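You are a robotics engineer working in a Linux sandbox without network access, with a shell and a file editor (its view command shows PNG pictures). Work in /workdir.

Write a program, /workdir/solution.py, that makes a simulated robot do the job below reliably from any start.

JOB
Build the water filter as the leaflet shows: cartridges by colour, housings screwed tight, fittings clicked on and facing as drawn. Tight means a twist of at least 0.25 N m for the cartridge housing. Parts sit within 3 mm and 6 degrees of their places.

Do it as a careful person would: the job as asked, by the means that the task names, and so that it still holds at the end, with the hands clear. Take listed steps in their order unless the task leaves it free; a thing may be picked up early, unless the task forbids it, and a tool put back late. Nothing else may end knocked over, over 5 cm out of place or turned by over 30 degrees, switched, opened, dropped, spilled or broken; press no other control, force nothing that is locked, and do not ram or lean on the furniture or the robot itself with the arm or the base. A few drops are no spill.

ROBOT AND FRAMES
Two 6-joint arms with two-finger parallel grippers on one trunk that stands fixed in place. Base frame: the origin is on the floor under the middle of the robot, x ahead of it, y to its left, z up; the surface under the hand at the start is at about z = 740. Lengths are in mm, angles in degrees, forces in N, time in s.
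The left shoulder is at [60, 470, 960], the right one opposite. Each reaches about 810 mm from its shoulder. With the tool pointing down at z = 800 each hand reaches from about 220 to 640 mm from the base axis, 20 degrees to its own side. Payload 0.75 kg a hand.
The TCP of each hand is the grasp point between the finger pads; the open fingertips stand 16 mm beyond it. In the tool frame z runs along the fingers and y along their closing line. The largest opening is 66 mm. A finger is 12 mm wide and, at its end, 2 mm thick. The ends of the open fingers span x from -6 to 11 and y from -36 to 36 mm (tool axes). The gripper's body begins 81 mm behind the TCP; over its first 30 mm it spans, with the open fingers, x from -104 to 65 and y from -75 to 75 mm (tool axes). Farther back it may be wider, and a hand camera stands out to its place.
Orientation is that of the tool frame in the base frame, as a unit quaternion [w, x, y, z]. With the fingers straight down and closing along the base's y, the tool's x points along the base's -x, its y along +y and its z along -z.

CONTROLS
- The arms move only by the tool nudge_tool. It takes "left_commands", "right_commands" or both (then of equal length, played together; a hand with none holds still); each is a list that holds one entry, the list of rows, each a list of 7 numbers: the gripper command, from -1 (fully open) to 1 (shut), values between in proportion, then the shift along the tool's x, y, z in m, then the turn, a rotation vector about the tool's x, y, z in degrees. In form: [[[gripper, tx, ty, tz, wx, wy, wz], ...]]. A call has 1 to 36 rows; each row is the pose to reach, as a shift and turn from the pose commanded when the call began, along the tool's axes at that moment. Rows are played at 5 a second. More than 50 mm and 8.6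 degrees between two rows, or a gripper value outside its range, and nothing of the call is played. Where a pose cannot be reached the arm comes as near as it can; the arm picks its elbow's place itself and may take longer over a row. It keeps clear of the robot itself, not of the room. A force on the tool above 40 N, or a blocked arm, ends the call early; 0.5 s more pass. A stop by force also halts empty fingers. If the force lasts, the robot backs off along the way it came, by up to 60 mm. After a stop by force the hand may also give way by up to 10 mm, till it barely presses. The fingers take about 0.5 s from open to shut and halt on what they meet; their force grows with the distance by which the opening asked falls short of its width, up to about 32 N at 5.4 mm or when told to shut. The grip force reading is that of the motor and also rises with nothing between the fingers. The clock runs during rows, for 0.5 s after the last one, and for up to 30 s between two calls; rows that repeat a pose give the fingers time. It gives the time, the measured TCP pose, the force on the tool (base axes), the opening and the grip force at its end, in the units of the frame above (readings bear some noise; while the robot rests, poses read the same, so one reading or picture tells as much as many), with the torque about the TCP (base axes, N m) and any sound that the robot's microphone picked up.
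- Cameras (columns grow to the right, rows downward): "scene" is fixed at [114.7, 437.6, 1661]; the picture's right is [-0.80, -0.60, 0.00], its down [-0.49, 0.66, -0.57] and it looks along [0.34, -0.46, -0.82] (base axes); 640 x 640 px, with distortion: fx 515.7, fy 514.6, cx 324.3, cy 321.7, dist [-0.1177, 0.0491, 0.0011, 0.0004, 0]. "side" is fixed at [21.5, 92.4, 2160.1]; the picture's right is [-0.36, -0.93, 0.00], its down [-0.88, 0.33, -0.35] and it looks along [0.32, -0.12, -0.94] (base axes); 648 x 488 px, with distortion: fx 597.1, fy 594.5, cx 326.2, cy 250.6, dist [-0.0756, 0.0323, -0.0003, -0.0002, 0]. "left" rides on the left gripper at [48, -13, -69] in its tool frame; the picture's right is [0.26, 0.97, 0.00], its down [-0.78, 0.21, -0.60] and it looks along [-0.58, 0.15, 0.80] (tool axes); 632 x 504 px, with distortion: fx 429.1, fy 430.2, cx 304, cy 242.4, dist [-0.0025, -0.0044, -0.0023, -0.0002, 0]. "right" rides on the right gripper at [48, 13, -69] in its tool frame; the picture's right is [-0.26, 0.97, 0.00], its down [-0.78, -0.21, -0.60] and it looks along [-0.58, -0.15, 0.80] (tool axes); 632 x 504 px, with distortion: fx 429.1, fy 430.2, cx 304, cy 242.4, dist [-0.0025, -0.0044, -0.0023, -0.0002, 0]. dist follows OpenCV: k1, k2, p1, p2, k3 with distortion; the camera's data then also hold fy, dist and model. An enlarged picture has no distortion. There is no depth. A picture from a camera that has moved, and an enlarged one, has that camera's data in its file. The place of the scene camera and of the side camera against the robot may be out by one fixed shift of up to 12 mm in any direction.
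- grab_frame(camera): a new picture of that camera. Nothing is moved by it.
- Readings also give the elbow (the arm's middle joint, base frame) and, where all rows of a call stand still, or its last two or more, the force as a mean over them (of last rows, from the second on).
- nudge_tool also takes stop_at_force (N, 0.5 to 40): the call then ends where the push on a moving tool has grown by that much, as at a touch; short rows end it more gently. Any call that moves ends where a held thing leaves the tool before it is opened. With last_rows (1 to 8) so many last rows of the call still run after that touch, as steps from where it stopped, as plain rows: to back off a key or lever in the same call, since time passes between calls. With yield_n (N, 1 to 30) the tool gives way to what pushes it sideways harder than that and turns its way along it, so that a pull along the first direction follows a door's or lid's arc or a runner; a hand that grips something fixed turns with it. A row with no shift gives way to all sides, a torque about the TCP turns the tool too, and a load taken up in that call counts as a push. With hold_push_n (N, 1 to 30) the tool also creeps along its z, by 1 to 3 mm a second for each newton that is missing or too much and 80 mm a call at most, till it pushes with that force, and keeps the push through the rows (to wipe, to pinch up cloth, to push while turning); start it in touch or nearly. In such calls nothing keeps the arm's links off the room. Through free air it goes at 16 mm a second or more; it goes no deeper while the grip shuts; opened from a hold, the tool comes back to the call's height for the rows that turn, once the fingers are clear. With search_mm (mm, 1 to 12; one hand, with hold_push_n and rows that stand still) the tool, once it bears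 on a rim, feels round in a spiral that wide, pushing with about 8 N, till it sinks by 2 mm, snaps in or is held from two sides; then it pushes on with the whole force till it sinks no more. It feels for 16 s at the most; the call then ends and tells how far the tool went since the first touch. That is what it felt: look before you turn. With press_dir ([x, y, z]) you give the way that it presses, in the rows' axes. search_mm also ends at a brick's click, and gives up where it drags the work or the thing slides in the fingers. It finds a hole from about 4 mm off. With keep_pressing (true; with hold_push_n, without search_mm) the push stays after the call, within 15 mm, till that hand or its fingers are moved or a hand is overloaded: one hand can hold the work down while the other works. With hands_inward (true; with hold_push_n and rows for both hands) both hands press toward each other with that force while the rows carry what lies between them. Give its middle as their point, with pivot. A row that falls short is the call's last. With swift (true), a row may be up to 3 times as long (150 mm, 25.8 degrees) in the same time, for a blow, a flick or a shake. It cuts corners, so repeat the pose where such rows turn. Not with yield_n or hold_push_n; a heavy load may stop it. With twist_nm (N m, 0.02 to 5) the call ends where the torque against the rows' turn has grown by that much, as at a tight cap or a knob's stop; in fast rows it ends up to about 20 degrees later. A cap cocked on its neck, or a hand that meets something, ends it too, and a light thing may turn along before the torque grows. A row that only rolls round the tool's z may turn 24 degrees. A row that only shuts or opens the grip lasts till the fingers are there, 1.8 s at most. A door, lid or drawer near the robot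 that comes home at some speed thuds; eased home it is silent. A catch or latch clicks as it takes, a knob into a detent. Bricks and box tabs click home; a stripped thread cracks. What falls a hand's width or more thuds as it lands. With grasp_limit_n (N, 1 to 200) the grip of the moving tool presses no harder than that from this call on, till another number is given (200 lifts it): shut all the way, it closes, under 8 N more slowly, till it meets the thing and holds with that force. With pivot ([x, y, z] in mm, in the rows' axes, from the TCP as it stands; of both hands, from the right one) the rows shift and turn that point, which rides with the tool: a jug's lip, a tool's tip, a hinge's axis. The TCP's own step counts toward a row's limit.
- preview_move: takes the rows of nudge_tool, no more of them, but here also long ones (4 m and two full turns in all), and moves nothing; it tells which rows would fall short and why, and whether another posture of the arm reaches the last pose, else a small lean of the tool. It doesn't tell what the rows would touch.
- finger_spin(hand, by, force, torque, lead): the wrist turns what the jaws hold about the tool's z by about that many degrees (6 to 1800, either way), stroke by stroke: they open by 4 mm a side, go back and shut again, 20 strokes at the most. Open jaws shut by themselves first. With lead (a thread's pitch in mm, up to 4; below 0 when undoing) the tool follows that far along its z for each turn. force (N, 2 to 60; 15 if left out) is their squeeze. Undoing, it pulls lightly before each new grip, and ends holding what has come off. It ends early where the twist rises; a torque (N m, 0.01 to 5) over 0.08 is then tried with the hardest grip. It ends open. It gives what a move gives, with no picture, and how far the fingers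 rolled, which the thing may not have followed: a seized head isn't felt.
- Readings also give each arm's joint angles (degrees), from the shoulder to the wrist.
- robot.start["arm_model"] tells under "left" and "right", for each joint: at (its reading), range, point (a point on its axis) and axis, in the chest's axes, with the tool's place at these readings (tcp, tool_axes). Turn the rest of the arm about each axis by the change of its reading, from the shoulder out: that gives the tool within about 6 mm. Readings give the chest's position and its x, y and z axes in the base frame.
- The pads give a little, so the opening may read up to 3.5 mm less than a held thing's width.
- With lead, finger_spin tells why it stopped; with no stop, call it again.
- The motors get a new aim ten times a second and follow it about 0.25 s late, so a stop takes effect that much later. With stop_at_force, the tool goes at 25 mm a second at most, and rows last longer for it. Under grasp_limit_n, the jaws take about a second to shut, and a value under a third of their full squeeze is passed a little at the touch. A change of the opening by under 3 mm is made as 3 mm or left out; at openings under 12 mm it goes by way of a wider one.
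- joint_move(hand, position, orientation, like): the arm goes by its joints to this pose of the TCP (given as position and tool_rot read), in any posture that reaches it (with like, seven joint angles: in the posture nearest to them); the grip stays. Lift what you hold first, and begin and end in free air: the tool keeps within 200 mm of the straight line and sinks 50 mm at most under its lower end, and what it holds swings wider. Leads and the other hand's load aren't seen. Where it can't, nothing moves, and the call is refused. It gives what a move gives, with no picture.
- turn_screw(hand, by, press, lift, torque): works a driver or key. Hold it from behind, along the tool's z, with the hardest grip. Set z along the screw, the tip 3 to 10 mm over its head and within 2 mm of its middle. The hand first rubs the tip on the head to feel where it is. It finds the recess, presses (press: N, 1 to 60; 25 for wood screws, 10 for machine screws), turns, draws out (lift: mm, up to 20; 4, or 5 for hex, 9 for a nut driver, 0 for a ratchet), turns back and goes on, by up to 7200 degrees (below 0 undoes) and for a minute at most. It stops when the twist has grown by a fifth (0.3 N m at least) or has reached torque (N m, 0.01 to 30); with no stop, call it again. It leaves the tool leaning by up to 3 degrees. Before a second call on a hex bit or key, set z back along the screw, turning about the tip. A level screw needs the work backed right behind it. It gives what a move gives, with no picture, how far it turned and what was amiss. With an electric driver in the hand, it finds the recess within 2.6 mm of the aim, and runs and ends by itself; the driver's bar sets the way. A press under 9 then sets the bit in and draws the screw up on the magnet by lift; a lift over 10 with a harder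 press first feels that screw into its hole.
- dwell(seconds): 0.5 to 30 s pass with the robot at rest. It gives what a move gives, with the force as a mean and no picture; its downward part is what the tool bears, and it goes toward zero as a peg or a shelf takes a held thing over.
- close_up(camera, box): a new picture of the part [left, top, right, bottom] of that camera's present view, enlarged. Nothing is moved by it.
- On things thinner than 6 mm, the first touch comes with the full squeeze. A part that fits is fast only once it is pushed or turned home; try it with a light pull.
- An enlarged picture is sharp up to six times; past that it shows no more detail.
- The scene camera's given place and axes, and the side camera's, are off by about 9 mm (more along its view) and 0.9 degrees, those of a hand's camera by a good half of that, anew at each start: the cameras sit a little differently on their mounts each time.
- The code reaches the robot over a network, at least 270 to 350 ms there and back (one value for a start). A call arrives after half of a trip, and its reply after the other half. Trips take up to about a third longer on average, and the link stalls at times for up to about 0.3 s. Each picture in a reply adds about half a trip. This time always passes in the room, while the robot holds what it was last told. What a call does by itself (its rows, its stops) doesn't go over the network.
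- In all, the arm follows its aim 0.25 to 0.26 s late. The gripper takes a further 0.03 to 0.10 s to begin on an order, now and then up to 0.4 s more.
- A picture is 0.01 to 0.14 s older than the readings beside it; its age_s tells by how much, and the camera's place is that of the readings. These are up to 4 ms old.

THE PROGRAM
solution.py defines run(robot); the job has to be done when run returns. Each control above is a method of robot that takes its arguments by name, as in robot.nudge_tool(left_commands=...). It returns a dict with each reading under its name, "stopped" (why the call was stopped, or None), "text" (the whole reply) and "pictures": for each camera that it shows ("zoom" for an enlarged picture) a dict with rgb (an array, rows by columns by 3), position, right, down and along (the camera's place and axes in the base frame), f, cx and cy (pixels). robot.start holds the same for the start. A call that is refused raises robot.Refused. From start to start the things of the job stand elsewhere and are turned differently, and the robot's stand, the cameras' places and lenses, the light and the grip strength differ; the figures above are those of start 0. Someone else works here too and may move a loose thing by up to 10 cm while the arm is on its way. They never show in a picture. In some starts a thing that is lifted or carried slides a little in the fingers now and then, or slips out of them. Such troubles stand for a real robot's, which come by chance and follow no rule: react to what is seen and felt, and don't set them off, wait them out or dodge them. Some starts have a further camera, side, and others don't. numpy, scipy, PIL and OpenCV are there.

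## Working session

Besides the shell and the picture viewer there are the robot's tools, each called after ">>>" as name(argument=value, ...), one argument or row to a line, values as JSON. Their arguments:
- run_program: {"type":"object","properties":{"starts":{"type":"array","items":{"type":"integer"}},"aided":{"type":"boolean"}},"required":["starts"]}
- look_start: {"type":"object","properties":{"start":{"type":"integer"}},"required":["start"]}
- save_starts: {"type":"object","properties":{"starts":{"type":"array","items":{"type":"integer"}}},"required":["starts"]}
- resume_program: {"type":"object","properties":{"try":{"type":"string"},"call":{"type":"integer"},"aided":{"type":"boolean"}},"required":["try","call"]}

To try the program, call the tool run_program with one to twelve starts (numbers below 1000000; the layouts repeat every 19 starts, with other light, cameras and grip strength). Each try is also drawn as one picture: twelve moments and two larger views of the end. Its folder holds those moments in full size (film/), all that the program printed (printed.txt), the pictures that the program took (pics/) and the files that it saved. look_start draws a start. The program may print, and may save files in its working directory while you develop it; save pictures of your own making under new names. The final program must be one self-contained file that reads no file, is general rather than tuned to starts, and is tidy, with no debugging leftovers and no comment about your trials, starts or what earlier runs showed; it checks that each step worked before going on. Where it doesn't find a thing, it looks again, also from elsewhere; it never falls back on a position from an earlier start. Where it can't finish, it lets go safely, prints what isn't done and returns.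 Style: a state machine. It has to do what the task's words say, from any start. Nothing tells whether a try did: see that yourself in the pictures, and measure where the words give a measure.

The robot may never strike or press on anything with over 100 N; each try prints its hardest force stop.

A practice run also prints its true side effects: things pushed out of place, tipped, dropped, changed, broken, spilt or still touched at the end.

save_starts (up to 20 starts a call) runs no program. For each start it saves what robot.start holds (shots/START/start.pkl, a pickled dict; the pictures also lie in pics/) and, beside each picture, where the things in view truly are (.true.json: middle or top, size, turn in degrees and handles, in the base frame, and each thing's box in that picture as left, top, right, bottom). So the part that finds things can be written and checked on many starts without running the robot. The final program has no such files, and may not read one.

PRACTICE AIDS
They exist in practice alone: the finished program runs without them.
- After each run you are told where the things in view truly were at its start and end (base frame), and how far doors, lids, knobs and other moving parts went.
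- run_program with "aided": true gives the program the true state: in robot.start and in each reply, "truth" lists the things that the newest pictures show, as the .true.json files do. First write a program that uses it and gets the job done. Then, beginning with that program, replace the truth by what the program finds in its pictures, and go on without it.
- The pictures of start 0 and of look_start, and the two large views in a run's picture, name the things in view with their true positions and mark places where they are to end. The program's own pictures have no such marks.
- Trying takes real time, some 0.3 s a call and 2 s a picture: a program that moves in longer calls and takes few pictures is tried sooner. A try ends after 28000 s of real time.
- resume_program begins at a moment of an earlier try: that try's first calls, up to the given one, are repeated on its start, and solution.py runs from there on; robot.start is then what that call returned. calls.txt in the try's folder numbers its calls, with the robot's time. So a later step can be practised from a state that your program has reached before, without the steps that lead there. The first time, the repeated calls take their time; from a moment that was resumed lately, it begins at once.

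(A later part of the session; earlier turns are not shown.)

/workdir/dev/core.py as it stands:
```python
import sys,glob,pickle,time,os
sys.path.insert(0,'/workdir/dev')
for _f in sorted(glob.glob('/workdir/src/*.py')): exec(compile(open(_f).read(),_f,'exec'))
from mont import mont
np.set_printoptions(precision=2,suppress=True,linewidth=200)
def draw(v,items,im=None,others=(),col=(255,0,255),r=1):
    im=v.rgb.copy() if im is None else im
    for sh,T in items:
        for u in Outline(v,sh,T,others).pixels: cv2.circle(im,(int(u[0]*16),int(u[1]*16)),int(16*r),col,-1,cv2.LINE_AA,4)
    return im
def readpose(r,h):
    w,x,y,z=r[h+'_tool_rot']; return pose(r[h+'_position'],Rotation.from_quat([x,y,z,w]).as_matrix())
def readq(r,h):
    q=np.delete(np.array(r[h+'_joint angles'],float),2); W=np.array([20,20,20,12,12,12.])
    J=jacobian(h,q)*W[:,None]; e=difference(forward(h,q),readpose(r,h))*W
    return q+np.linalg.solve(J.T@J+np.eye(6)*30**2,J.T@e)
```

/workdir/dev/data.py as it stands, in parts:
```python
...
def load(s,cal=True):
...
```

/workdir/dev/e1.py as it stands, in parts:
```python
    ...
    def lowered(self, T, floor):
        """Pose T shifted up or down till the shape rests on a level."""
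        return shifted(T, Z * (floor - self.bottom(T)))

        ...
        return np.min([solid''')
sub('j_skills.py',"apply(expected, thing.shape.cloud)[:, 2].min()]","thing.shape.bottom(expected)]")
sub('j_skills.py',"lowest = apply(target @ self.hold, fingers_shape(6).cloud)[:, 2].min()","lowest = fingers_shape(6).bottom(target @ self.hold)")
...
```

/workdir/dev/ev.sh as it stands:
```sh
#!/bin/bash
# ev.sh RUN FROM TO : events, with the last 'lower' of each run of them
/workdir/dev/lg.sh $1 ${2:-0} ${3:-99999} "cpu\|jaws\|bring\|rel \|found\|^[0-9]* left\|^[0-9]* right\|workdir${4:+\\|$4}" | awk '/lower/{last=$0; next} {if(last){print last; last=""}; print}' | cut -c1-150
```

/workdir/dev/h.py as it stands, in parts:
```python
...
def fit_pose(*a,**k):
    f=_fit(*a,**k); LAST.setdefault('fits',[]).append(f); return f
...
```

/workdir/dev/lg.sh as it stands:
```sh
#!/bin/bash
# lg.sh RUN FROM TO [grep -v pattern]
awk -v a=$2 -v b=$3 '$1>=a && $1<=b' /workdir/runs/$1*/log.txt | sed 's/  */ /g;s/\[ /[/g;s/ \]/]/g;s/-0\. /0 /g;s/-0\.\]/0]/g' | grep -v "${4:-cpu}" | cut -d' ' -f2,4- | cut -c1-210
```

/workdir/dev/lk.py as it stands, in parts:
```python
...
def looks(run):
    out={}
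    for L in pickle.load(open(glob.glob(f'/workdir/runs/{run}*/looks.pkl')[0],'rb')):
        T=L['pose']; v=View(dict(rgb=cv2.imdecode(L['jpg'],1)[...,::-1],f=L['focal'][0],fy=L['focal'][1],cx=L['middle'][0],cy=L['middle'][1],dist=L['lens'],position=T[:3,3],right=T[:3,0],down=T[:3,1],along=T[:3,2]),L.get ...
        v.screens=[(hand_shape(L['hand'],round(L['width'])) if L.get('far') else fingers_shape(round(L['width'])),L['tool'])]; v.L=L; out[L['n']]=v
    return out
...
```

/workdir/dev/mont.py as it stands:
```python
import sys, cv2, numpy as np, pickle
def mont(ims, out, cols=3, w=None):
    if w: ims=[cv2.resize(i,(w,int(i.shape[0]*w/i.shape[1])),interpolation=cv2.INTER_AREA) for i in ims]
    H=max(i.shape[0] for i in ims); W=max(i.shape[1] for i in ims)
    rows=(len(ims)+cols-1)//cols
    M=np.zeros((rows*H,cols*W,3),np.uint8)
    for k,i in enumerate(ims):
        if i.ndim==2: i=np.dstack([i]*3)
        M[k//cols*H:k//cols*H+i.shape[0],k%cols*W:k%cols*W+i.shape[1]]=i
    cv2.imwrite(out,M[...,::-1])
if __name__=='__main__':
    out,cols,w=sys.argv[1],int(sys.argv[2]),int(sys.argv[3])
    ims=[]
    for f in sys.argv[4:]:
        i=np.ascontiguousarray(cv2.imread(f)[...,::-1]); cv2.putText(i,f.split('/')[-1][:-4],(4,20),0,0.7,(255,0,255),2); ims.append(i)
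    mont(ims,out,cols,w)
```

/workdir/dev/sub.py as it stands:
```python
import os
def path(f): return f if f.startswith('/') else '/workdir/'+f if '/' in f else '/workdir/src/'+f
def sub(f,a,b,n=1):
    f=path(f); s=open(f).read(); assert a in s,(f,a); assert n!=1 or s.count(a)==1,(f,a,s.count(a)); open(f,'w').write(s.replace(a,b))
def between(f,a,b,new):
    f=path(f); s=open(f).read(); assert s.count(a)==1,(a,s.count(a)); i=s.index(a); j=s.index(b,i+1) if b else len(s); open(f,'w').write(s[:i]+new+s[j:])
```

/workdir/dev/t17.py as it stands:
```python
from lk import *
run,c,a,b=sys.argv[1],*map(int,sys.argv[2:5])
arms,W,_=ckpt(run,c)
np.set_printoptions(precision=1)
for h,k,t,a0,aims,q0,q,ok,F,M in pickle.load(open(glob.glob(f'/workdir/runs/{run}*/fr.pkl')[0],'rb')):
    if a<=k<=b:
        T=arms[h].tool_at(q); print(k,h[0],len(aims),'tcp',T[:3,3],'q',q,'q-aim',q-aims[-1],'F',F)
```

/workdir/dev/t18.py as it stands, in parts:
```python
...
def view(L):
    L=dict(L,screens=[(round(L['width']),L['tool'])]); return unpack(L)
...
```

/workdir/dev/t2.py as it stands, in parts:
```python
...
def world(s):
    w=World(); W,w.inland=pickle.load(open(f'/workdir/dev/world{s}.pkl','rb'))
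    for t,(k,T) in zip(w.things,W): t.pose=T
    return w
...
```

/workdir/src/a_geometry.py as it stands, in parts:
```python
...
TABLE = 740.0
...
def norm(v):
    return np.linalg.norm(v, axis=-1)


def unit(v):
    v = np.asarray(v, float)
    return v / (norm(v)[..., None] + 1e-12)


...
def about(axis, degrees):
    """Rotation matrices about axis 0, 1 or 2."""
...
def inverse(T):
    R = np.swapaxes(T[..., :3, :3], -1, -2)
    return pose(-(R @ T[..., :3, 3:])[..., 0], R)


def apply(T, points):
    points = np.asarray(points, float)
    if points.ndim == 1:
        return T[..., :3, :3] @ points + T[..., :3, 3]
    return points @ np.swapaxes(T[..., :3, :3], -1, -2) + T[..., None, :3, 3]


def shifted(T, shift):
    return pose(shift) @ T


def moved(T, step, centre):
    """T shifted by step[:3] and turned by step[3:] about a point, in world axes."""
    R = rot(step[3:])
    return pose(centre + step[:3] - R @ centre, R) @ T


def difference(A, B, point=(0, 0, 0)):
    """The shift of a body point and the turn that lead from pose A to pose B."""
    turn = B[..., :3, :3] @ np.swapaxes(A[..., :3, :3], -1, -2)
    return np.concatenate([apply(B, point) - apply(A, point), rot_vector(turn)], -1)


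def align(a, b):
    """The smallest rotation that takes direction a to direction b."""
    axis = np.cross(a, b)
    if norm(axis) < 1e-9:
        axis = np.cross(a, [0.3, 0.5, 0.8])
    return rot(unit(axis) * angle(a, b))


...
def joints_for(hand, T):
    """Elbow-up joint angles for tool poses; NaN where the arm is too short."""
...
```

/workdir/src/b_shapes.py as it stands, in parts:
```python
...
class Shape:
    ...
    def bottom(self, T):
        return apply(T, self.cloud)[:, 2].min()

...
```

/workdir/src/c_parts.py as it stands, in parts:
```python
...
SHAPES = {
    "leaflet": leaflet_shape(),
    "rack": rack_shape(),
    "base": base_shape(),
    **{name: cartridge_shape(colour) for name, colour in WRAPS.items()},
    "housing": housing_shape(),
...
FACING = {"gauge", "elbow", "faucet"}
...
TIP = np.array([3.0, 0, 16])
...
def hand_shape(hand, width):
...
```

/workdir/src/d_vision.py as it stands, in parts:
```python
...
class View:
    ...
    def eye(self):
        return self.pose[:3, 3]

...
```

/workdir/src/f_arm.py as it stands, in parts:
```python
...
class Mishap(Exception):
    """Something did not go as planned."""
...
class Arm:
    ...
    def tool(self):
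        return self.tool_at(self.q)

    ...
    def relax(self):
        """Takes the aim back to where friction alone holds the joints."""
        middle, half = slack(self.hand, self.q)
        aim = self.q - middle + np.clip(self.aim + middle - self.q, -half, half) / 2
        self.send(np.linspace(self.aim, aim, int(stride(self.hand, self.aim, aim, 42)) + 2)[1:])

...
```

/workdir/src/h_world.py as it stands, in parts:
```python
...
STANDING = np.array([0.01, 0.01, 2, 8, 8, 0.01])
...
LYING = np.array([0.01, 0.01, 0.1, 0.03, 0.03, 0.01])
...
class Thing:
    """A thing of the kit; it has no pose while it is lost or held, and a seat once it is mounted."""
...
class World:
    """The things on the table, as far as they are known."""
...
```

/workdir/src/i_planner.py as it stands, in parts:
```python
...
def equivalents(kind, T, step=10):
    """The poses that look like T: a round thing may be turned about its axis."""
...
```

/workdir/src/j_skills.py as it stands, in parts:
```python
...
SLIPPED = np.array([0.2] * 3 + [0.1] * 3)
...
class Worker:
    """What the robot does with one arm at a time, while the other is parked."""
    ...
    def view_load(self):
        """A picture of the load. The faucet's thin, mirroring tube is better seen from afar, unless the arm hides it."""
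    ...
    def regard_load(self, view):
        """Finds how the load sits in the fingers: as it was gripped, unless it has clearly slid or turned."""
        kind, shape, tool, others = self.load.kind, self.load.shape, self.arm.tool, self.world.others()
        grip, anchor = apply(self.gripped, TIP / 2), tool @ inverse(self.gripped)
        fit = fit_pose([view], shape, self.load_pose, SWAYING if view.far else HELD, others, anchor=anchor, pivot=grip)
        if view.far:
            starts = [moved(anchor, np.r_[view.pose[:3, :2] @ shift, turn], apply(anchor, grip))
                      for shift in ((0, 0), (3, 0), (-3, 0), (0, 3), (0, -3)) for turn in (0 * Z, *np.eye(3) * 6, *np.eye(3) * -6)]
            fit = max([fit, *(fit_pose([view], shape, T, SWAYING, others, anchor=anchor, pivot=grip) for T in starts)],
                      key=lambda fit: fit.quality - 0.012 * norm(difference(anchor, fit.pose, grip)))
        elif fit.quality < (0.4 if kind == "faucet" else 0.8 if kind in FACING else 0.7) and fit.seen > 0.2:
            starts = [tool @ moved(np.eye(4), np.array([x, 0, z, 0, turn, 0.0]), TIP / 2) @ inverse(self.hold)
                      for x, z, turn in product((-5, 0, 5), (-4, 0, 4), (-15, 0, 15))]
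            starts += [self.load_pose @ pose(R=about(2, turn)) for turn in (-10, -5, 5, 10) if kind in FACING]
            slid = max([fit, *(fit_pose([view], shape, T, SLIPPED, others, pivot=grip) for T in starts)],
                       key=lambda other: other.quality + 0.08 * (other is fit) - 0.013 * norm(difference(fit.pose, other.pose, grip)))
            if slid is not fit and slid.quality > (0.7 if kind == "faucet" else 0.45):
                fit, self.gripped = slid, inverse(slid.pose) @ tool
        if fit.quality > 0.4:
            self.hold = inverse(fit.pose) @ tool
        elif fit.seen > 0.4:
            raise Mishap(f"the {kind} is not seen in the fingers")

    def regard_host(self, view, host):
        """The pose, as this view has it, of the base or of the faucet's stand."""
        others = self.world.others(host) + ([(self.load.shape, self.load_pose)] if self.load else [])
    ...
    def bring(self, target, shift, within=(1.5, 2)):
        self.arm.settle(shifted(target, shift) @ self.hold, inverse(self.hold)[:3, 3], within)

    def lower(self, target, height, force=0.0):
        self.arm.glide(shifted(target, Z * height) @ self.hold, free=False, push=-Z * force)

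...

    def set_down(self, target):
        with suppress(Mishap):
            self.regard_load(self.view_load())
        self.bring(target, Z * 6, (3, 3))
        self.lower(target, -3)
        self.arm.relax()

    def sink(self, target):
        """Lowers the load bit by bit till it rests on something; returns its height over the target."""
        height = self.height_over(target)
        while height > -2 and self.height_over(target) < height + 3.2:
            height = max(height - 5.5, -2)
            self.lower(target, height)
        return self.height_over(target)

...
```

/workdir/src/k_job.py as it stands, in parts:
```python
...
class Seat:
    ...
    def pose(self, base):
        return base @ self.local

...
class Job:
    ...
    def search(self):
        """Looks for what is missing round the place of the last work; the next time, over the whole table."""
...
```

View /workdir/v/a.png

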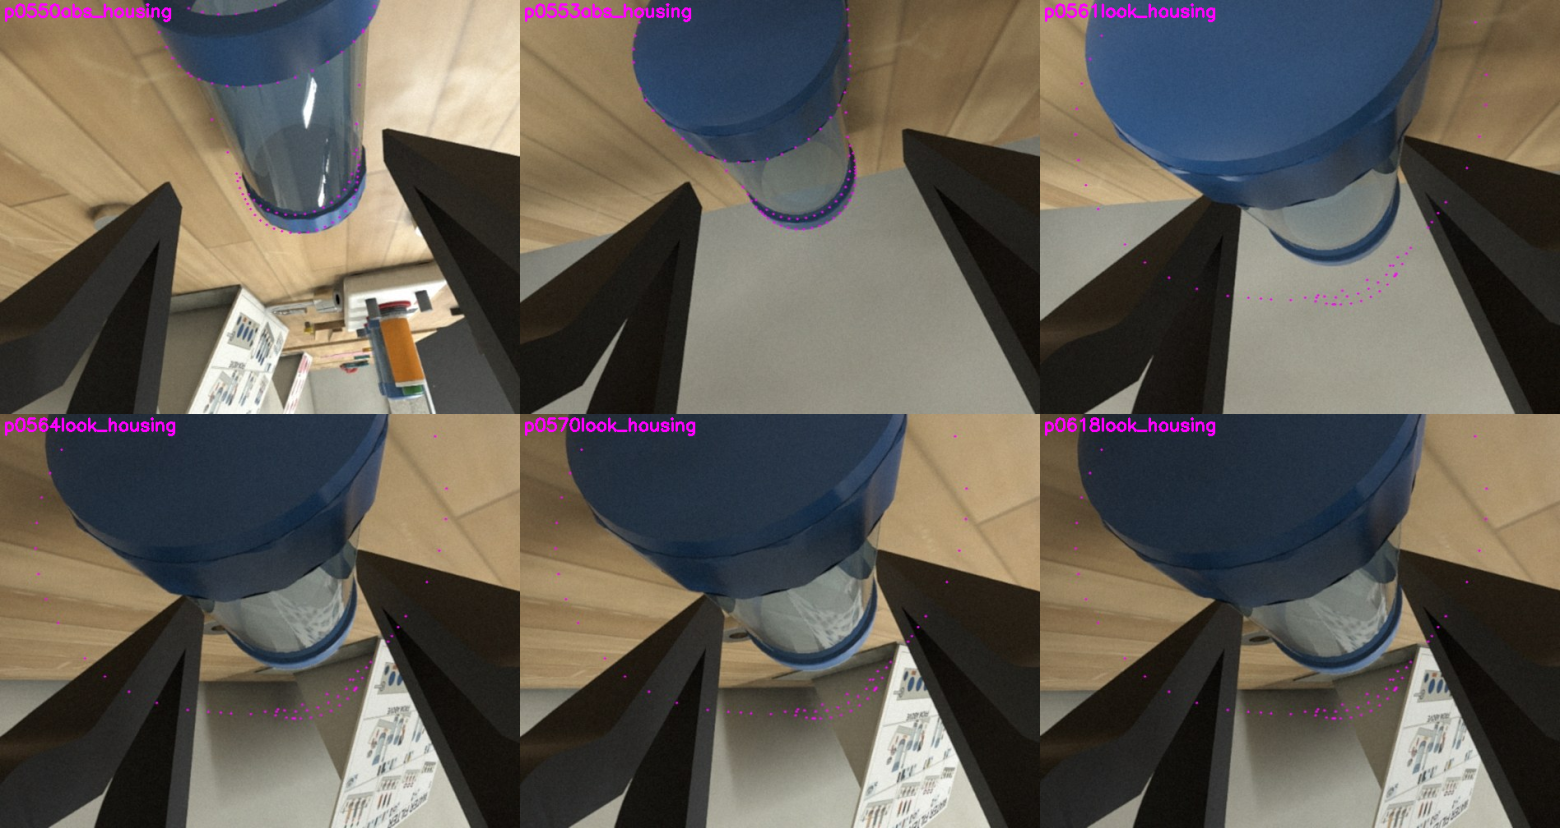

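```bash
cd /workdir && dev/lg.sh 049_start49 528 548 | cut -c1-150; cd dev; cat > t34.py <<'EOF'
from lk import *
L=looks('049_start49'); sh=SHAPES['housing']
for n in (550,553):
    v=L[n]; things=v.L['things']; exp=[P for k,P in things if k=='housing' and P is not None and abs(P[2,2])<0.5]
    T=exp[0]; oth=[(SHAPES[k],P) for k,P in things if P is not None and P is not T]
    print(n,'expected',apply(T,sh.centre),T[:3,2],'bottom',sh.bottom(T))
    T0=sh.lowered(equivalents('housing',T)[4],TABLE)
    flat=sh.lowered(pose(T[:3,3],align(T[:3,2],unit(T[:3,2]*[1,1,0]))@T[:3,:3]),TABLE)
    for name,st in (('lying',LYING),('standing',STANDING)):
        for P in (T,flat):
            S=search([v],sh,P,25,range(-30,31,6),oth,1)[0][1]
            for Q in (P,S):
                f=fit_pose([v],sh,Q,st,oth,reach=6,rounds=5); f=fit_pose([v],sh,f.pose,st,oth,anchor=Q,rounds=4)
                print(name,round(f.quality,2),apply(f.pose,sh.centre),f.pose[:3,2],round(sh.bottom(f.pose),1))
v=L[561]; T=v.L['load'][1]; tool=v.L['tool']
res=[]
for x,z,t in product((-15,-7,0,7,15),(-7,0,7,15),(-30,-15,0,15,30)):
    P=tool@moved(np.eye(4),np.array([x,0,z,0,t,0.]),TIP/2)@inverse(tool)@T
    f=fit_pose([v],sh,P,SLIPPED,[],pivot=apply(inverse(T)@tool,TIP/2)); res.append((round(f.quality,2),x,z,t,difference(inverse(tool)@T,inverse(tool)@f.pose,apply(inverse(T)@tool,TIP/2))))
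for r in sorted(res,key=lambda r:-r[0])[:8]: print(r)
EOF
python3 t34.py
```

```text
533 locate q0.75 s0.34 [-2. 2.6 -0.4 0.2 0.1 0.7] moved
533 TRANSFER housing right from [676. -320. 766.] tilt 90 at 61 lean 25 w 50.5 -> table [580. -580. 768.] tilt 90 lean 25 cost 6.6
535 jaws 62.0 -> 62.3 [0. 0. 0.]
537 observe housing q0.69 s0.65 n11 [0.9 -0.4 0.9 0 0.4 0.1]
540 jaws 0 -> 50.2 [1.4 0.2 -0.3]
542 load housing q0.83 s0.67 [0.8 0.5 0.1 0. -0.1 -0.4] w 50.2
544 load housing q0.64/0.80 s0.66 [0 -0.2 1.4 -0.1 0 0.2] w 49.6
545 bring [0. 0. 6.] miss [0.5 0.9 0.1 -0.1 0. 0.2] n 1
546 lower -3.0 F0.0 [0.2 0.6 -0.7 0.2 0 0.1] F [-0.5 0.9 6.7] w 49.6
548 jaws 62.0 -> 61.5 [0. -0.6 -0.4]
550 expected [ 580.12 -523.37  767.01] [-0.    1.    0.01] bottom 739.2124089725017
lying 0.44 [ 575.64 -521.89  764.66] [0.03 1.   0.  ] 737.1
lying 0.7 [ 572.62 -521.57  764.99] [-0.02  1.    0.01] 737.0
lying 0.33 [ 577.45 -524.63  766.47] [ 0.    1.   -0.01] 738.6
lying 0.71 [ 572.62 -521.59  764.99] [-0.02  1.    0.01] 737.0
standing 0.31 [ 578.21 -523.83  766.91] [0.03 1.   0.01] 739.1
standing 0.77 [ 572.62 -523.3   766.  ] [-0.01  1.    0.  ] 738.4
standing 0.33 [ 578.63 -524.5   767.3 ] [0.02 1.   0.  ] 739.7
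standing 0.78 [ 572.61 -523.99  766.39] [-0.01  1.   -0.  ] 738.9
553 expected [ 574.41 -522.23  764.98] [ 0.01  1.   -0.  ] bottom 737.52292545415
lying 0.62 [ 572.25 -524.74  765.25] [-0.01  1.    0.03] 736.0
lying 0.61 [ 572.24 -524.77  765.25] [-0.01  1.    0.03] 736.0
lying 0.8 [ 572.62 -524.51  766.58] [-0.01  1.    0.  ] 738.8
lying 0.61 [ 572.25 -524.73  765.27] [-0.01  1.    0.03] 736.0
standing 0.72 [ 572.23 -525.45  765.92] [-0.02  1.   -0.  ] 738.4
standing 0.77 [ 572.29 -525.29  766.  ] [-0.02  1.   -0.  ] 738.5
standing 0.82 [ 572.67 -524.35  766.69] [-0.01  1.    0.  ] 739.0
standing 0.81 [ 572.63 -524.41  766.68] [-0.01  1.    0.  ] 739.0
(np.float64(0.73), 15, 7, 0, array([15.93, -0.13,  8.14, -0.15,  0.24, -0.2 ]))
(np.float64(0.67), 15, 0, 0, array([17.19, -0.76,  3.89, -0.63,  3.22, -0.82]))
(np.float64(0.67), 15, 15, 0, array([14.02,  0.14, 12.27,  0.1 , -2.09,  0.14]))
(np.float64(0.66), 0, 15, 0, array([ 2.81,  0.02, 17.34, -0.16,  0.42, -0.24]))
(np.float64(0.66), 7, 15, 0, array([ 8.12, -0.47, 14.5 , -0.02,  1.03,  0.02]))
(np.float64(0.62), 7, 7, 0, array([7.41, 0.42, 9.26, 0.2 , 5.11, 0.22]))
(np.float64(0.5), 15, 15, -15, array([ 16.39,   0.05,  17.42,   0.25, -11.24,   0.45]))
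(np.float64(0.48), -7, -7, 30, array([-8.06,  1.09, -7.49, -0.45, 29.37, -0.47]))
```

```bash
cd /workdir/dev; python3 t17.py 049_start49 550 552 567; python3 - <<'EOF'
from lk import *
L=looks('049_start49'); v=L[561]; T=v.L['load'][1]; print(apply(T,SHAPES['housing'].centre), v.L['tool'], apply(v.L['tool'],TIP))
EOF
```

```text
552 r 36 tcp [ 577.6 -493.7  809.7] q [  9.7  47.8  70.7 -35.3  72.9 112.7] q-aim [-0.1  0.5  0.1  0.1  0.2 -0.2] F [-10.9  -1.3   1.6]
554 r 5 tcp [ 575.1 -511.6  791.2] q [  7.4  52.9  64.5 -33.1  78.2 103.9] q-aim [-0.1  0.3  0.1  0.4  0.  -0.2] F [1.1 1.  2.3]
555 r 5 tcp [ 576.4 -509.8  791.9] q [  7.6  53.2  63.9 -33.2  78.5 103.6] q-aim [ 0.1  0.5 -0.5  0.3  0.4 -0.5] F [2.5 0.8 2.7]
556 r 5 tcp [ 572.7 -519.6  772. ] q [  6.6  54.4  65.6 -33.9  75.7 105. ] q-aim [ 0.4  0.6 -0.3  0.4  0.4  0.3] F [3.3 1.  1.1]
557 r 5 tcp [ 571.5 -520.4  770.4] q [  6.6  54.4  66.  -33.9  75.3 105.1] q-aim [0.3 0.5 0.2 0.4 0.  0.4] F [3.3 1.  0.9]
558 r 5 tcp [ 573.9 -522.1  772.7] q [  6.3  54.4  65.6 -33.9  75.4 104.6] q-aim [ 0.1  0.5 -0.3  0.4  0.1 -0.1] F [ 0.7 -0.6  2.1]
559 r 6 tcp [ 573.3 -522.7  772.2] q [  6.4  54.4  65.6 -34.1  75.5 104.7] q-aim [ 0.1  0.5 -0.2  0.1  0.2  0. ] F [3.9 2.2 4.3]
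560 r 6 tcp [ 571.3 -524.2  797.6] q [  6.3  51.5  66.3 -34.   77.8 103.1] q-aim [ 0.1  2.8  0.1 -0.2  0.   0. ] F [ 5.6  0.4 -3.9]
562 r 1 tcp [ 572.2 -524.2  798.1] q [  6.3  51.4  66.3 -34.   77.5 103.1] q-aim [ 0.   2.2  0.2  0.1 -0.3  0. ] F [ 6.6  1.1 -1.8]
563 r 36 tcp [ 576.7 -527.   797. ] q [ -19.1   42.1   85.    45.3   54.7 -108.9] q-aim [-0.1  0.1  1.4 -0.  -0.1 -0.5] F [-8.2  2.1  1.3]
565 r 6 tcp [ 584.8 -527.2  792. ] q [ -19.    43.7   83.4   46.4   54.1 -109.4] q-aim [ 0.  -0.6 -0.1 -0.   0.9  0.9] F [-12.4   2.5  15.2]
566 r 5 tcp [ 584.9 -527.1  792. ] q [ -19.    43.5   83.7   46.7   53.7 -109.9] q-aim [ 0.  -0.8  0.2  0.3  0.5  0.4] F [-11.8   2.8  17.8]
567 r 1 tcp [ 585.  -527.   792.2] q [ -18.9   43.6   83.6   46.5   53.9 -109.6] q-aim [ 0.1  1.   0.2 -0.4  0.2  0.4] F [-5.6  0.5  8.6]
[ 570.51 -526.09  792.  ] [[  -0.09    0.99   -0.11  571.3 ]
 [   0.82    0.01   -0.58 -524.19]
 [  -0.57   -0.14   -0.81  797.59]
 [   0.      0.      0.      1.  ]] [ 569.24 -531.    782.95]
```

```bash
cd /workdir/dev; sed -n '/^SHOULDER/,/^def joint_margin/p' ../src/a_geometry.py; python3 - <<'EOF'
from lk import *
P=hand_shape('right',32).cloud
for h in (1,5,10,20):
  for q3min in (31.5,22,15):
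    best_=(0,)
    for flip in (0,180):
      for lean in range(30,80,2):
        R=about(1,180-lean)@about(2,flip)
        Q=(P-TIP)@R.T
        if Q[P[:,2]<-25,2].min()+h<3: continue
        r=np.arange(600,800,1.)
        T=pose(np.c_[60+r,np.full(len(r),-470),np.full(len(r),TABLE+h+4)]-R@TIP,R); q=joints_for('right',T)
        ok=(q[:,2]>=q3min)&(q[:,1]<68.3)
        if ok.any() and r[ok].max()>best_[0]: best_=(r[ok].max(),lean,flip,q[ok][-1].round())
    print(h,q3min,best_)
EOF
ls ../runs/049_start50/film; python3 mont.py ../v/a.png 3 520 ../runs/049_start50/p0193obs_strainer.jpg ../runs/049_start50/p0864chk*  $(ls ../runs/049_start50/film/*.png | sed -n '1p;3p;4p;12p')
```

```text
SHOULDER = {"left": np.array([60.0, 470, 960]), "right": np.array([60.0, -470, 960])}
MIRROR = {"left": np.array([-1, 1, 1, -1, 1, -1]), "right": np.ones(6)}
UPPER_ARM, FOREARM, HAND_LENGTH = np.hypot(300, 60), 300.0, 199.8
ELBOW_SET = np.degrees(np.arctan2(60, 300))
FLANGE = about(1, 90.0)
JOINT_RANGE = np.array([[-115, 115], [-80, 69.8], [30, 152], [-160, 160], [6, 123], [-171, 171]])
JOINT_LIMITS = JOINT_RANGE + np.outer([3, 0, 3.5, 3, 2.5, 3], [-1, 1])


def chain(hand, q):
    """Tool pose, elbow, wrist and the six joint axes for joint angles q."""
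    q = np.asarray(q, float) * MIRROR[hand]
    waist = about(2, q[..., 0])
    elbow = SHOULDER[hand] + (waist @ about(1, q[..., 1] + ELBOW_SET))[..., 2] * UPPER_ARM
    forearm = waist @ about(1, q[..., 1] + q[..., 2] - 90)
    wrist = elbow + forearm[..., 0] * FOREARM
    rolled = forearm @ about(0, q[..., 3])
    R = rolled @ about(1, q[..., 4]) @ about(0, q[..., 5]) @ FLANGE
    axes = np.stack([waist[..., 2], waist[..., 1], waist[..., 1],
                     forearm[..., 0], rolled[..., 1], R[..., 2]], -2)
    return pose(wrist + R[..., 2] * HAND_LENGTH, R), elbow, wrist, axes * MIRROR[hand][:, None]


def forward(hand, q):
    return chain(hand, q)[0]


def jacobian(hand, q):
    """Tool shift and turn for each degree of each joint."""
    T, elbow, wrist, axes = chain(hand, q)
    points = np.array([SHOULDER[hand]] * 2 + [elbow] + [wrist] * 3)
    return np.hstack([np.radians(np.cross(axes, T[:3, 3] - points)), axes]).T


def joints_for(hand, T):
    """Elbow-up joint angles for tool poses; NaN where the arm is too short."""
    w = T[..., :3, 3] - T[..., :3, 2] * HAND_LENGTH - SHOULDER[hand]
    span, out = norm(w), norm(w[..., :2])
    cosine = (UPPER_ARM ** 2 + span ** 2 - FOREARM ** 2) / (2 * UPPER_ARM * span)
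    upper = np.arctan2(out, w[..., 2]) - np.arccos(np.where(abs(cosine) <= 1, cosine, np.nan))
    pitch = np.degrees(np.arctan2(UPPER_ARM * np.cos(upper) - w[..., 2], out - UPPER_ARM * np.sin(upper)))
    lift = np.degrees(upper) - ELBOW_SET
    M = about(1, -pitch) @ about(2, -heading(w)) @ T[..., :3, :3] @ FLANGE.T
    wrist = np.degrees([np.arctan2(M[..., 1, 0], -M[..., 2, 0]), np.arccos(np.clip(M[..., 0, 0], -1, 1)),
                        np.arctan2(M[..., 0, 1], M[..., 0, 2])])
    return np.stack([heading(w), lift, pitch + 90 - lift, *wrist], -1) * MIRROR[hand]


def joint_margin(q):
1 31.5 (np.float64(738.0), 54, 0, array([ 0., 68., 50.,  0.,  8.,  0.]))
1 22 (np.float64(738.0), 54, 0, array([ 0., 68., 50.,  0.,  8.,  0.]))
1 15 (np.float64(738.0), 54, 0, array([ 0., 68., 50.,  0.,  8.,  0.]))
5 31.5 (np.float64(741.0), 56, 0, array([ 0., 68., 51.,  0.,  5.,  0.]))
5 22 (np.float64(741.0), 56, 0, array([ 0., 68., 51.,  0.,  5.,  0.]))
5 15 (np.float64(741.0), 56, 0, array([ 0., 68., 51.,  0.,  5.,  0.]))
10 31.5 (np.float64(745.0), 58, 0, array([ 0., 68., 51.,  0.,  3.,  0.]))
10 22 (np.float64(745.0), 58, 0, array([ 0., 68., 51.,  0.,  3.,  0.]))
10 15 (np.float64(745.0), 58, 0, array([ 0., 68., 51.,  0.,  3.,  0.]))
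20 31.5 (np.float64(751.0), 60, 0, array([ 0., 68., 50.,  0.,  2.,  0.]))
20 22 (np.float64(751.0), 60, 0, array([ 0., 68., 50.,  0.,  2.,  0.]))
20 15 (np.float64(751.0), 60, 0, array([ 0., 68., 50.,  0.,  2.,  0.]))
00_0s.png
01_56s.png
02_115s.png
03_285s.png
04_460s.png
05_711s.png
06_979s.png
07_1204s.png
08_1484s.png
09_2038s.png
10_2514s.png
11_3051s.png
```

View /workdir/v/a.png

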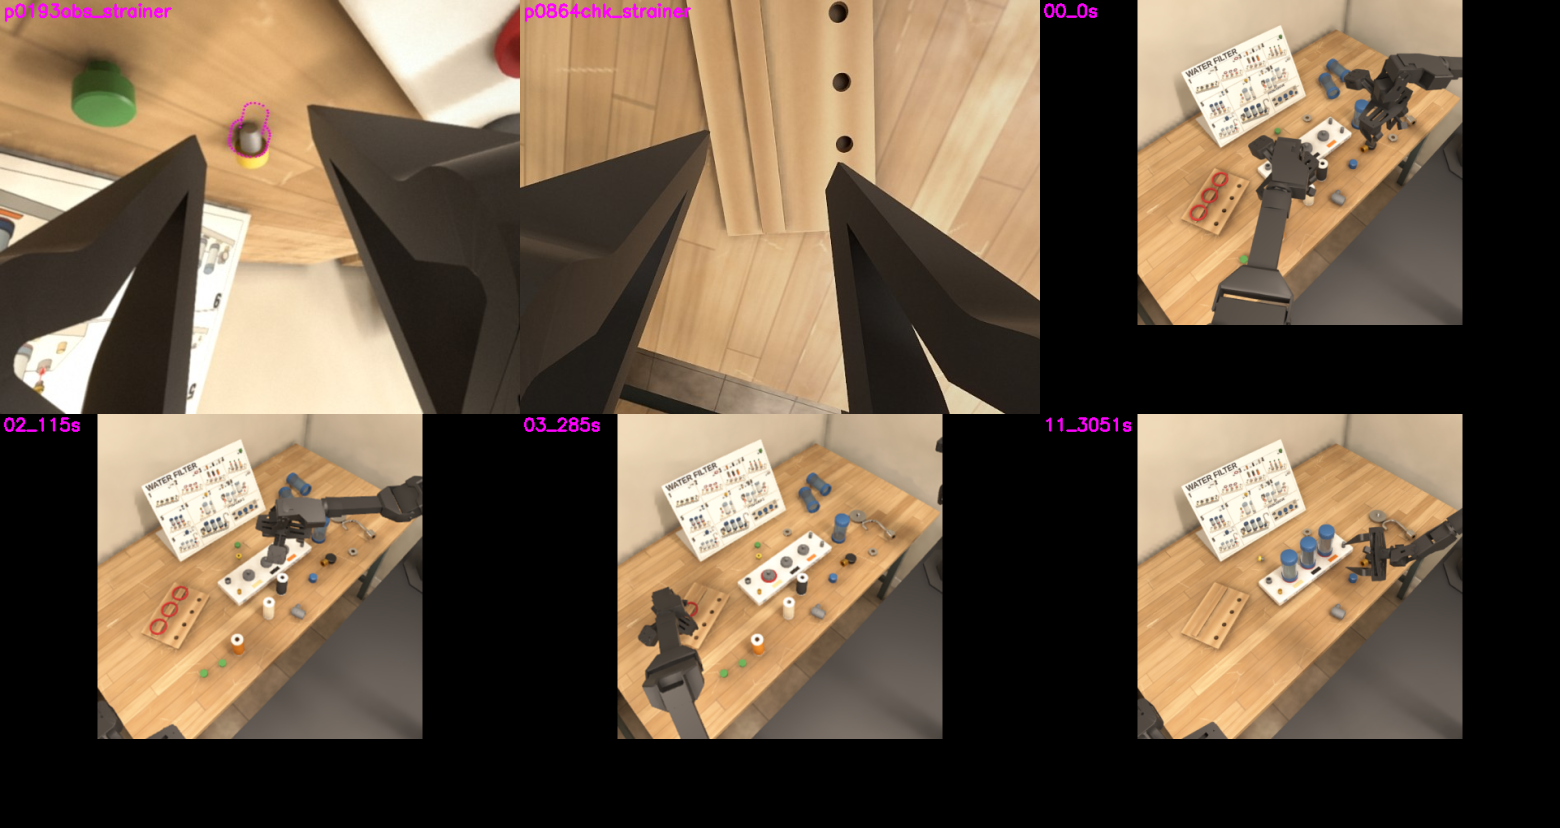

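```bash
cd /workdir && dev/ev.sh 049_start51 225 325 "host\|SEEK" | cut -c1-135; grep -n "left the tool" runs/049_start5[01]/log.txt | head -4 | cut -c1-80; python3 - <<'EOF'
import pickle
d=pickle.load(open('/workdir/shots/0/start.pkl','rb')); print([j['range'] for j in d['arm_model']['right']['joints']] if 'joints' in d['arm_model']['right'] else d['arm_model']['right'])
EOF
```

```text
226 load plug q0.93 s0.74 [0.1 0. -0.1 0 0 0.] w 21.1
229 lower 2.8 F0.0 [2.1 -1.7 10.5 -0.6 -0.6 -0.1] F [1.9 -1.9 7.2] w 21.1
231 load plug q0.93 s0.74 [0. 0. -0.1 0.1 0 0] w 21.1
234 lower 6.2 F0.0 [1.7 -0.9 10.8 -0.2 -0.2 0.3] F [2.7 -2.2 4.8] w 21.1
236 load plug q0.93 s0.74 [0.1 0.1 -0.1 0.1 0 0.] w 21.1
238 lower 7.0 F0.0 [2. -1.3 10.2 -0.5 -0.5 0.1] F [-1.6 1.7 5.7] w 21.1
239 !! the left tool went since the first touch: [-2.3, -3.7, -1.2]
240 !! stopped in row 2 (left hand): the force on the tool changed by as much as was asked; the commanded pose now lies on the row's li
242 load plug q0.97 s0.74 [0.1 -0.4 -0.1 0. 0. 0] w 21.4
243 lower 6.6 F0.0 [1.6 -2.7 10.4 -0.5 -0.3 -0.2] F [2.9 -3. 6.4] w 21.4
245 load plug q0.97 s0.74 [0 0 -0.1 0.1 0. 0] w 21.4
250 lower 1.4 F0.0 [2.1 -3.6 9.3 -1.1 -0.7 0] F [-2.9 2.1 9.1] w 21.4
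252 load plug q0.97 s0.74 [0. 0 -0.1 0.1 0. 0] w 21.4
256 lower 1.6 F0.0 [1.3 -1.2 8.9 -0.4 -0.4 0.1] F [-1.4 1.9 5.9] w 21.4
257 !! the left tool went since the first touch: [5.5, -0.7, -0.4]
258 !! stopped in row 2 (left hand): the force on the tool changed by as much as was asked; the commanded pose now lies on the row's li
260 load plug q0.87 s0.71 [0.2 -0.3 0 0.1 0 0] w 21.4
265 lower 1.1 F0.0 [1.5 -1.3 8.7 -0.6 -0.5 0.1] F [2.9 -2.4 8.2] w 21.4
267 load plug q0.83 s0.71 [0. 0 -0.1 0.1 0 0] w 21.4
270 lower 0.7 F0.0 [3. -1.8 8.5 -0.4 -0.5 0.] F [1.1 -1.5 6.1] w 21.4
272 load plug q0.83 s0.71 [0. 0. -0.1 0.1 0 0] w 21.4
278 lower 1.6 F0.0 [2. -2.3 8.9 -0.9 -0.5 0.1] F [5.4 -5.4 9.1] w 21.4
279 !! the left tool went since the first touch: [-5.4, -0.8, -1.0]
280 !! stopped in row 2 (left hand): the force on the tool changed by as much as was asked; the commanded pose now lies on the row's li
282 load plug q0.70/0.79 s0.69 [0.1 -0.2 -0.1 0.1 0 0] w 21.4
285 lower 1.1 F0.0 [2.1 -1.4 8.6 -0.6 -0.5 0.4] F [5.1 -4.5 8.6] w 21.4
287 load plug q0.70/0.82 s0.69 [-0.2 -0.1 -2.7 1.1 -0.1 -0.1] w 21.4
287 MISHAP mount the plug does not go on
287 RECOVER
292 load plug q0.74 s0.69 [0 0 0.1 0. 0. 0.] w 21.4
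294 lower -3.0 F0.0 [0.3 -0.5 -3.1 0. 0.1 0.] F [-7.6 -1.3 2.6] w 21.4
298 observe plug q0.39 s1.00 n5 [-2.6 -2.6 0.3 -64.9 -51. 154.3]
298 MISHAP set_down the plug is not where it was
298 RECOVER
305 locate q0.84 s0.71 [0.3 0.1 0.4 0. 0.1 0.] 
305 SEARCH
313 locate q0.00 s0.00 [0. 0. 0. 0. 0. 0.] 
313 check plug False q0.00 s0.00 [0. 0. 0. 0. 0. 0.]
313 find [('plug', [668.0, 561.0, 750.0])]
313 TRANSFER plug left from [369. 144. 750.] tilt 0 at 16 lean 35 w 22.8 -> SEAT [515. -17. 860.] tilt 0 lean 35 cost 1.4
316 observe plug q0.78 s1.00 n1 [-0.2 -0.9 0 0. 0 0.]
321 load plug q0.95 s0.69 [0.4 0.1 -0.1 0 -0.1 0] w 21.4
324 load plug q0.86 s0.71 [0.8 -1. -0.2 0 0 0.] w 21.4
runs/049_start50/log.txt:335: 582  1448    !! stopped in row 6 (right hand): the
runs/049_start50/log.txt:336: 582  1448 MISHAP carry stopped in row 6 (right han
runs/049_start51/log.txt:592: 956  2247    !! stopped in row 6 (right hand): the
runs/049_start51/log.txt:593: 956  2247 MISHAP carry stopped in row 6 (right han
{'at': [41.49, 11.74, 0.0, 88.37, -0.02, 80.56, 41.34], 'range': [[-175.0, 175.0], [-104.0, 70.0], [0.0, 0.0], [2.0, 178.0], [-175.0, 175.0], [-105.0, 126.0], [-175.0, 175.0]], 'point': [[60.0, -470.0, -48.1], [60.0, -470.0, 0.0], [60.0, -470.0, 0.0], [149.4, -390.9, 281.6], [296.9, -260.5, 246.5], [370.6, -195.3, 228.9], [369.7, -196.1, 124.2]], 'axis': [[0.0, 0.0, 1.0], [-0.6625, 0.749, 0.0], [0.0, 0.0, 0.0], [-0.6625, 0.749, 0.0], [0.7374, 0.6522, -0.1757], [-0.6626, 0.749, -0.0004], [-0.0086, -0.0081, -0.9999]], 'slides': [False, False, False, False, False, False, False], 'tcp': [369.0, -196.9, 29.2], 'tool_axes': [[-1.0, -0.0018, 0.0078], [-0.0019, 1.0, -0.0081], [-0.0078, -0.0081, -0.9999]]}
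```

```bash
cd /workdir && dev/lg.sh 049_start51 214 258 "cpu\|!!\|load" | cut -c1-110; R=runs/049_start51; python3 dev/mont.py v/a.png 3 520 $R/p0224look* $R/p0226look* $R/p0287look*; dev/lg.sh 049_start50 572 600 "cpu\|host" | cut -c1-150 | head -14;  dev/lg.sh 049_start51 945 975 "cpu\|host" | cut -c1-150 | head -16
```

```text
214 host base q1.00 s0.36 n1 [0. 0. 0.2 0.2 0.1 -0.1]
214 check sediment True q0.91 s1.00 [0.5 -0.6 -0.4 0.1 0.1 0.]
214 TRANSFER plug left from [300. 290. 751.] tilt 36 at 16 lean 1 w 22.8 -> SEAT [515. -17. 860.] tilt 0 lean 
215 jaws 35 -> 34.7 [0.8 -0.1 2.6]
217 observe plug q0.65 s1.00 n11 [0.8 0.8 0.6 0.2 0.8 1.2]
220 jaws 0 -> 21.1 [-0.4 0.5 -0.4]
224 host base q0.87 s0.33 n1 [-0.3 0.5 -0.2 -0.1 -0.1 0.1]
224 rel [-0.7 1. 33.8 0.3 -0.1 0]
225 bring [0. 0. 15.8] miss [0 -0.6 -0.1 0 -0.1 -0.1] n 1
226 host base q0.87 s0.32 n1 [-0.3 0.1 0.2 -0.1 -0.1 0.2]
226 rel [0 -0.2 15.2 0. -0.2 -0.1]
227 bring [0. 0. 13.3] miss [1.4 -0.7 0.5 0.1 0.1 0.1] n 1
228 lower 8.3 F0.0 [0.6 -0.7 11.1 -0.2 -0.1 -0.1] F [10.2 -8.4 -1.1] w 21.1
229 lower 2.8 F0.0 [2.1 -1.7 10.5 -0.6 -0.6 -0.1] F [1.9 -1.9 7.2] w 21.1
231 host base q0.88 s0.32 n1 [-0.2 0.6 -0.1 0. -0.1 0.1]
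231 rel [-0.1 -1. 20.6 -0.3 0.1 -0.1]
233 bring [0. 0. 13.3] miss [0.6 0.1 -1.6 0.2 0.2 0.3] n 2
234 lower 6.2 F0.0 [1.7 -0.9 10.8 -0.2 -0.2 0.3] F [2.7 -2.2 4.8] w 21.1
236 host base q0.87 s0.32 n1 [-0.2 0.4 0. 0 -0.1 0.1]
236 rel [1. -0.7 18. -0.3 -0.3 0.]
237 bring [0. 0. 13.3] miss [0.4 -0.2 -0.8 0. -0.1 -0.1] n 1
238 lower 7.0 F0.0 [2. -1.3 10.2 -0.5 -0.5 0.1] F [-1.6 1.7 5.7] w 21.1
240 SEEK [-2.2 -3.5 -0.9]
242 host base q0.86 s0.32 n1 [-0.7 0.4 0. 0. -0.1 0.1]
242 rel [-1.4 0.2 12.1 0.5 0.5 0.2]
242 bring [0. 0. 13.3] miss [-1.4 0.2 -1.2 0.5 0.5 0.2] n 0
243 lower 6.6 F0.0 [1.6 -2.7 10.4 -0.5 -0.3 -0.2] F [2.9 -3. 6.4] w 21.4
245 host base q0.85 s0.32 n1 [-0.1 0.3 0.1 0 -0.1 0.1]
245 rel [1.9 1.1 16.6 0.3 0 0.1]
248 bring [1.5 0. 13.3] miss [-0.9 -0.8 -0.9 0.1 0 -0.1] n 3
249 lower 6.9 F0.0 [0.3 -2.2 9.7 -0.4 -0.3 -0.1] F [3.2 -2.7 7.7] w 21.4
250 lower 1.4 F0.0 [2.1 -3.6 9.3 -1.1 -0.7 0] F [-2.9 2.1 9.1] w 21.4
252 host base q0.86 s0.32 n1 [0 0.3 -0.1 0 -0.1 0.1]
252 rel [1.4 0.7 18.8 0 -0.3 0.1]
254 bring [-0.7 1.3 13.3] miss [0.4 -0.7 -0.7 0. -0.2 -0.1] n 2
255 lower 7.1 F0.0 [0.8 -1.4 9.2 -0.3 -0.4 0] F [2.2 -1.4 5.9] w 21.4
256 lower 1.6 F0.0 [1.3 -1.2 8.9 -0.4 -0.4 0.1] F [-1.4 1.9 5.9] w 21.4
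258 SEEK [5.5 -1. -0.4]
572 locate q0.81 s0.72 [-2.6 -0.2 0.2 0.1 0.4 -0.2] moved
572 TRANSFER housing right from [726. -566. 767.] tilt 91 at 62 lean 34 w 50.5 -> table [347. -720. 768.] tilt 90 lean 35 cost 7.4
573 jaws 62.0 -> 62.0 [-1.7 -1. -0.6]
576 observe housing q0.64 s0.56 n11 [3.3 -1.8 -3.1 0 -0.3 0.2]
579 jaws 0 -> 50.2 [-0.1 -1.6 -0.1]
581 load housing q0.79 s0.54 [-0.5 0.3 1. 0.1 0.3 -0.4] w 50.2
582 !! stopped in row 6 (right hand): the held thing left the tool; the commanded pose is now the measured one
582 MISHAP carry stopped in row 6 (right hand): the held thing left the tool; the commanded pose is now the measured one
582 RECOVER
584 jaws 12.0 -> 12.0 [0.1 0. 0.2]
589 locate q0.71 s0.56 [0.8 0.3 -0.3 0.1 0 0.1] 
589 SEARCH
597 locate q0.00 s0.00 [0. 0. 0. 0. 0. 0.] 
597 check housing False q0.00 s0.00 [0. 0. 0. 0. 0. 0.]
947 observe faucet q0.64 s0.44 n11 [3.6 3.9 2.4 1.6 0.2 -2.]
953 jaws 0 -> 9.9 [0 -0.4 0.3]
955 load faucet q0.46/0.66 s0.63 [-0.8 0.7 1.2 -1.7 2.2 0.7] w 9.9
956 !! stopped in row 6 (right hand): the held thing left the tool; the commanded pose is now the measured one
956 MISHAP carry stopped in row 6 (right hand): the held thing left the tool; the commanded pose is now the measured one
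956 RECOVER
958 jaws 12.0 -> 11.9 [0.1 0 0.1]
964 locate q0.79 s0.50 [0.8 0.7 0.7 -0.1 0. -0.1] 
964 SEARCH
972 locate q0.00 s0.00 [0. 0. 0. 0. 0. 0.] 
972 check faucet False q0.00 s0.00 [0. 0. 0. 0. 0. 0.]
972 find [('faucet', [547.0, -485.0, 750.0])]
972 TRANSFER faucet right from [547. -485. 750.] tilt 97 at 39 lean 30 w 10.8 -> SEAT [553. -79. 779.] tilt 0 lean 70 cost 3.1
973 jaws 23 -> 23.1 [-1.1 -0.7 -0.9]
975 observe faucet q0.69 s0.40 n11 [0.6 3.5 6.5 -5.8 -10.6 1.9]
975 TRANSFER faucet right from [548. -481. 756.] tilt 98 at 39 lean 28 w 10.8 -> SEAT [553. -79. 779.] tilt 0 lean 70 cost 2.7
```

View /workdir/v/a.png

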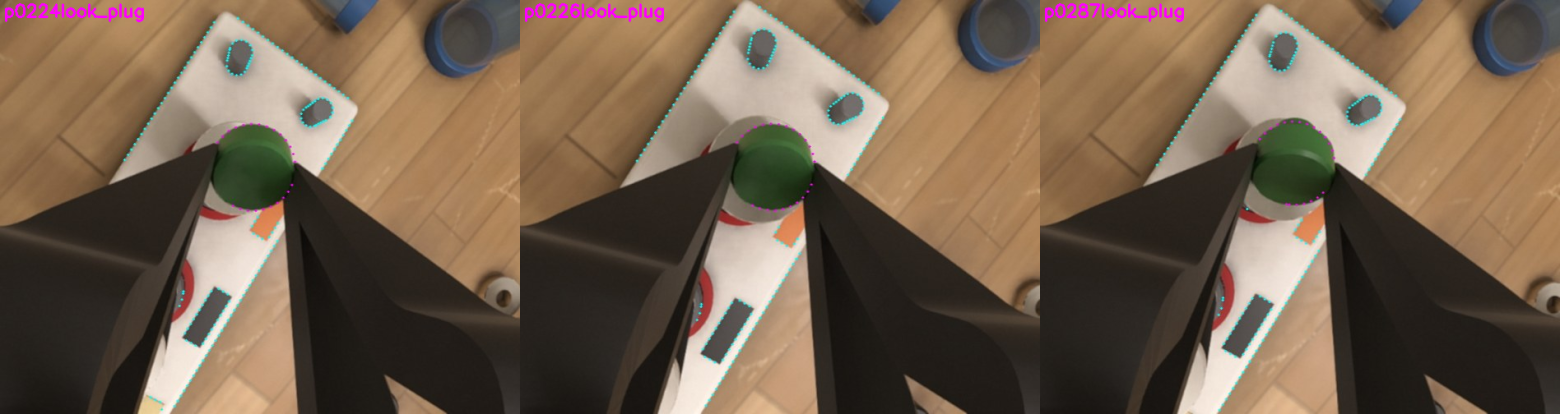

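```bash
cd /workdir/dev && python3 - <<'EOF'
from sub import *
between('j_skills.py','    def set_down(self, target):','    def sink(self','''    def set_down(self, target):
        """Lowers the load onto the table; by touch, if it is not clear how it sits in the fingers."""
        try:
            self.regard_load(self.view_load())
            self.bring(target, Z * 6, (3, 3))
            self.lower(target, -3)
        except Mishap:
            self.arm.relax()
            self.sink(target)
        self.arm.relax()

''')
sub('j_skills.py','''            starts += [self.load_pose @ pose(R=about(2, turn)) for turn in (-10, -5, 5, 10) if kind in FACING]
''','''            starts += [self.load_pose @ pose(R=about(2, turn)) for turn in (-10, -5, 5, 10) if kind in FACING]
            starts += [shifted(self.load_pose, -Z * drop) for drop in (10, 14, 18) if fit.quality < 0.4]
''')
sub('j_skills.py','''            raise Mishap(f"the {kind} is not seen in the fingers")
''','''            raise Mishap(f"the {kind} is not seen in the fingers")
        if norm(difference(anchor, self.load_pose, grip)[:3]) > 11 and not view.far:
            raise Mishap(f"the {kind} has slid in the fingers")
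''')
EOF
cat > t35.py <<'EOF'
from lk import *
import glob
class A: pass
for run in sys.argv[1:]:
    for n,v in looks(run).items():
        if not v.L['load'] or v.L.get('far') or not os.path.exists(glob.glob(f'/workdir/runs/{run}*')[0]+f"/p{n:04d}look_{v.L['load'][0]}.jpg"): continue
        w=Worker.__new__(Worker); w.arm=A(); w.arm.tool=v.L['tool']; w.load=Thing(v.L['load'][0]); w.world=World()
        for t,(k,P) in zip(w.world.things,v.L['things']): t.pose=P
        T=v.L['load'][1]; w.hold=w.gripped=inverse(T)@w.arm.tool
        try: w.regard_load(v); m=''
        except Mishap as e: m=str(e)
        d=difference(T,w.load_pose,apply(w.gripped,TIP/2)) if not m or 'slid' in m else np.zeros(6)
        if m or norm(d[:3])>5: print(run,n,w.load.kind,m,d)
EOF
python3 t35.py 049_start49 049_start50 049_start51 046_start44
```

```text
049_start49 212 resin the resin has slid in the fingers [  1.33   1.78 -15.63   0.31  -0.19  -0.  ]
049_start49 561 housing the housing has slid in the fingers [ -2.69  -1.88 -16.22   1.05  -0.14  -0.05]
049_start49 564 housing the housing has slid in the fingers [  0.9    1.14 -19.75  -0.15   0.1    0.37]
049_start49 570 housing the housing has slid in the fingers [  0.63   1.02 -19.78   0.43  -0.23   0.45]
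049_start49 576 housing the housing has slid in the fingers [  0.73   1.08 -19.74   0.31  -0.17   0.59]
049_start49 582 housing the housing has slid in the fingers [  1.06   1.26 -19.77   0.24  -0.12   0.57]
049_start49 588 housing the housing has slid in the fingers [  0.79   1.04 -19.34   0.34  -0.17   0.95]
049_start49 594 housing the housing has slid in the fingers [  0.42   0.38 -18.6    0.34  -0.17   1.33]
049_start49 600 housing the housing has slid in the fingers [  0.18   0.32 -18.06   0.3   -0.16   2.09]
049_start49 606 housing the housing has slid in the fingers [  0.87   0.95 -18.17  -0.21   0.14   2.64]
049_start49 612 housing the housing has slid in the fingers [  0.68   0.62 -18.23   0.21  -0.07   2.53]
049_start49 618 housing the housing has slid in the fingers [  1.08   0.52 -19.28  -0.73   0.49   1.49]
046_start44 711 housing  [0.21 0.29 5.6  0.63 1.46 0.01]
```

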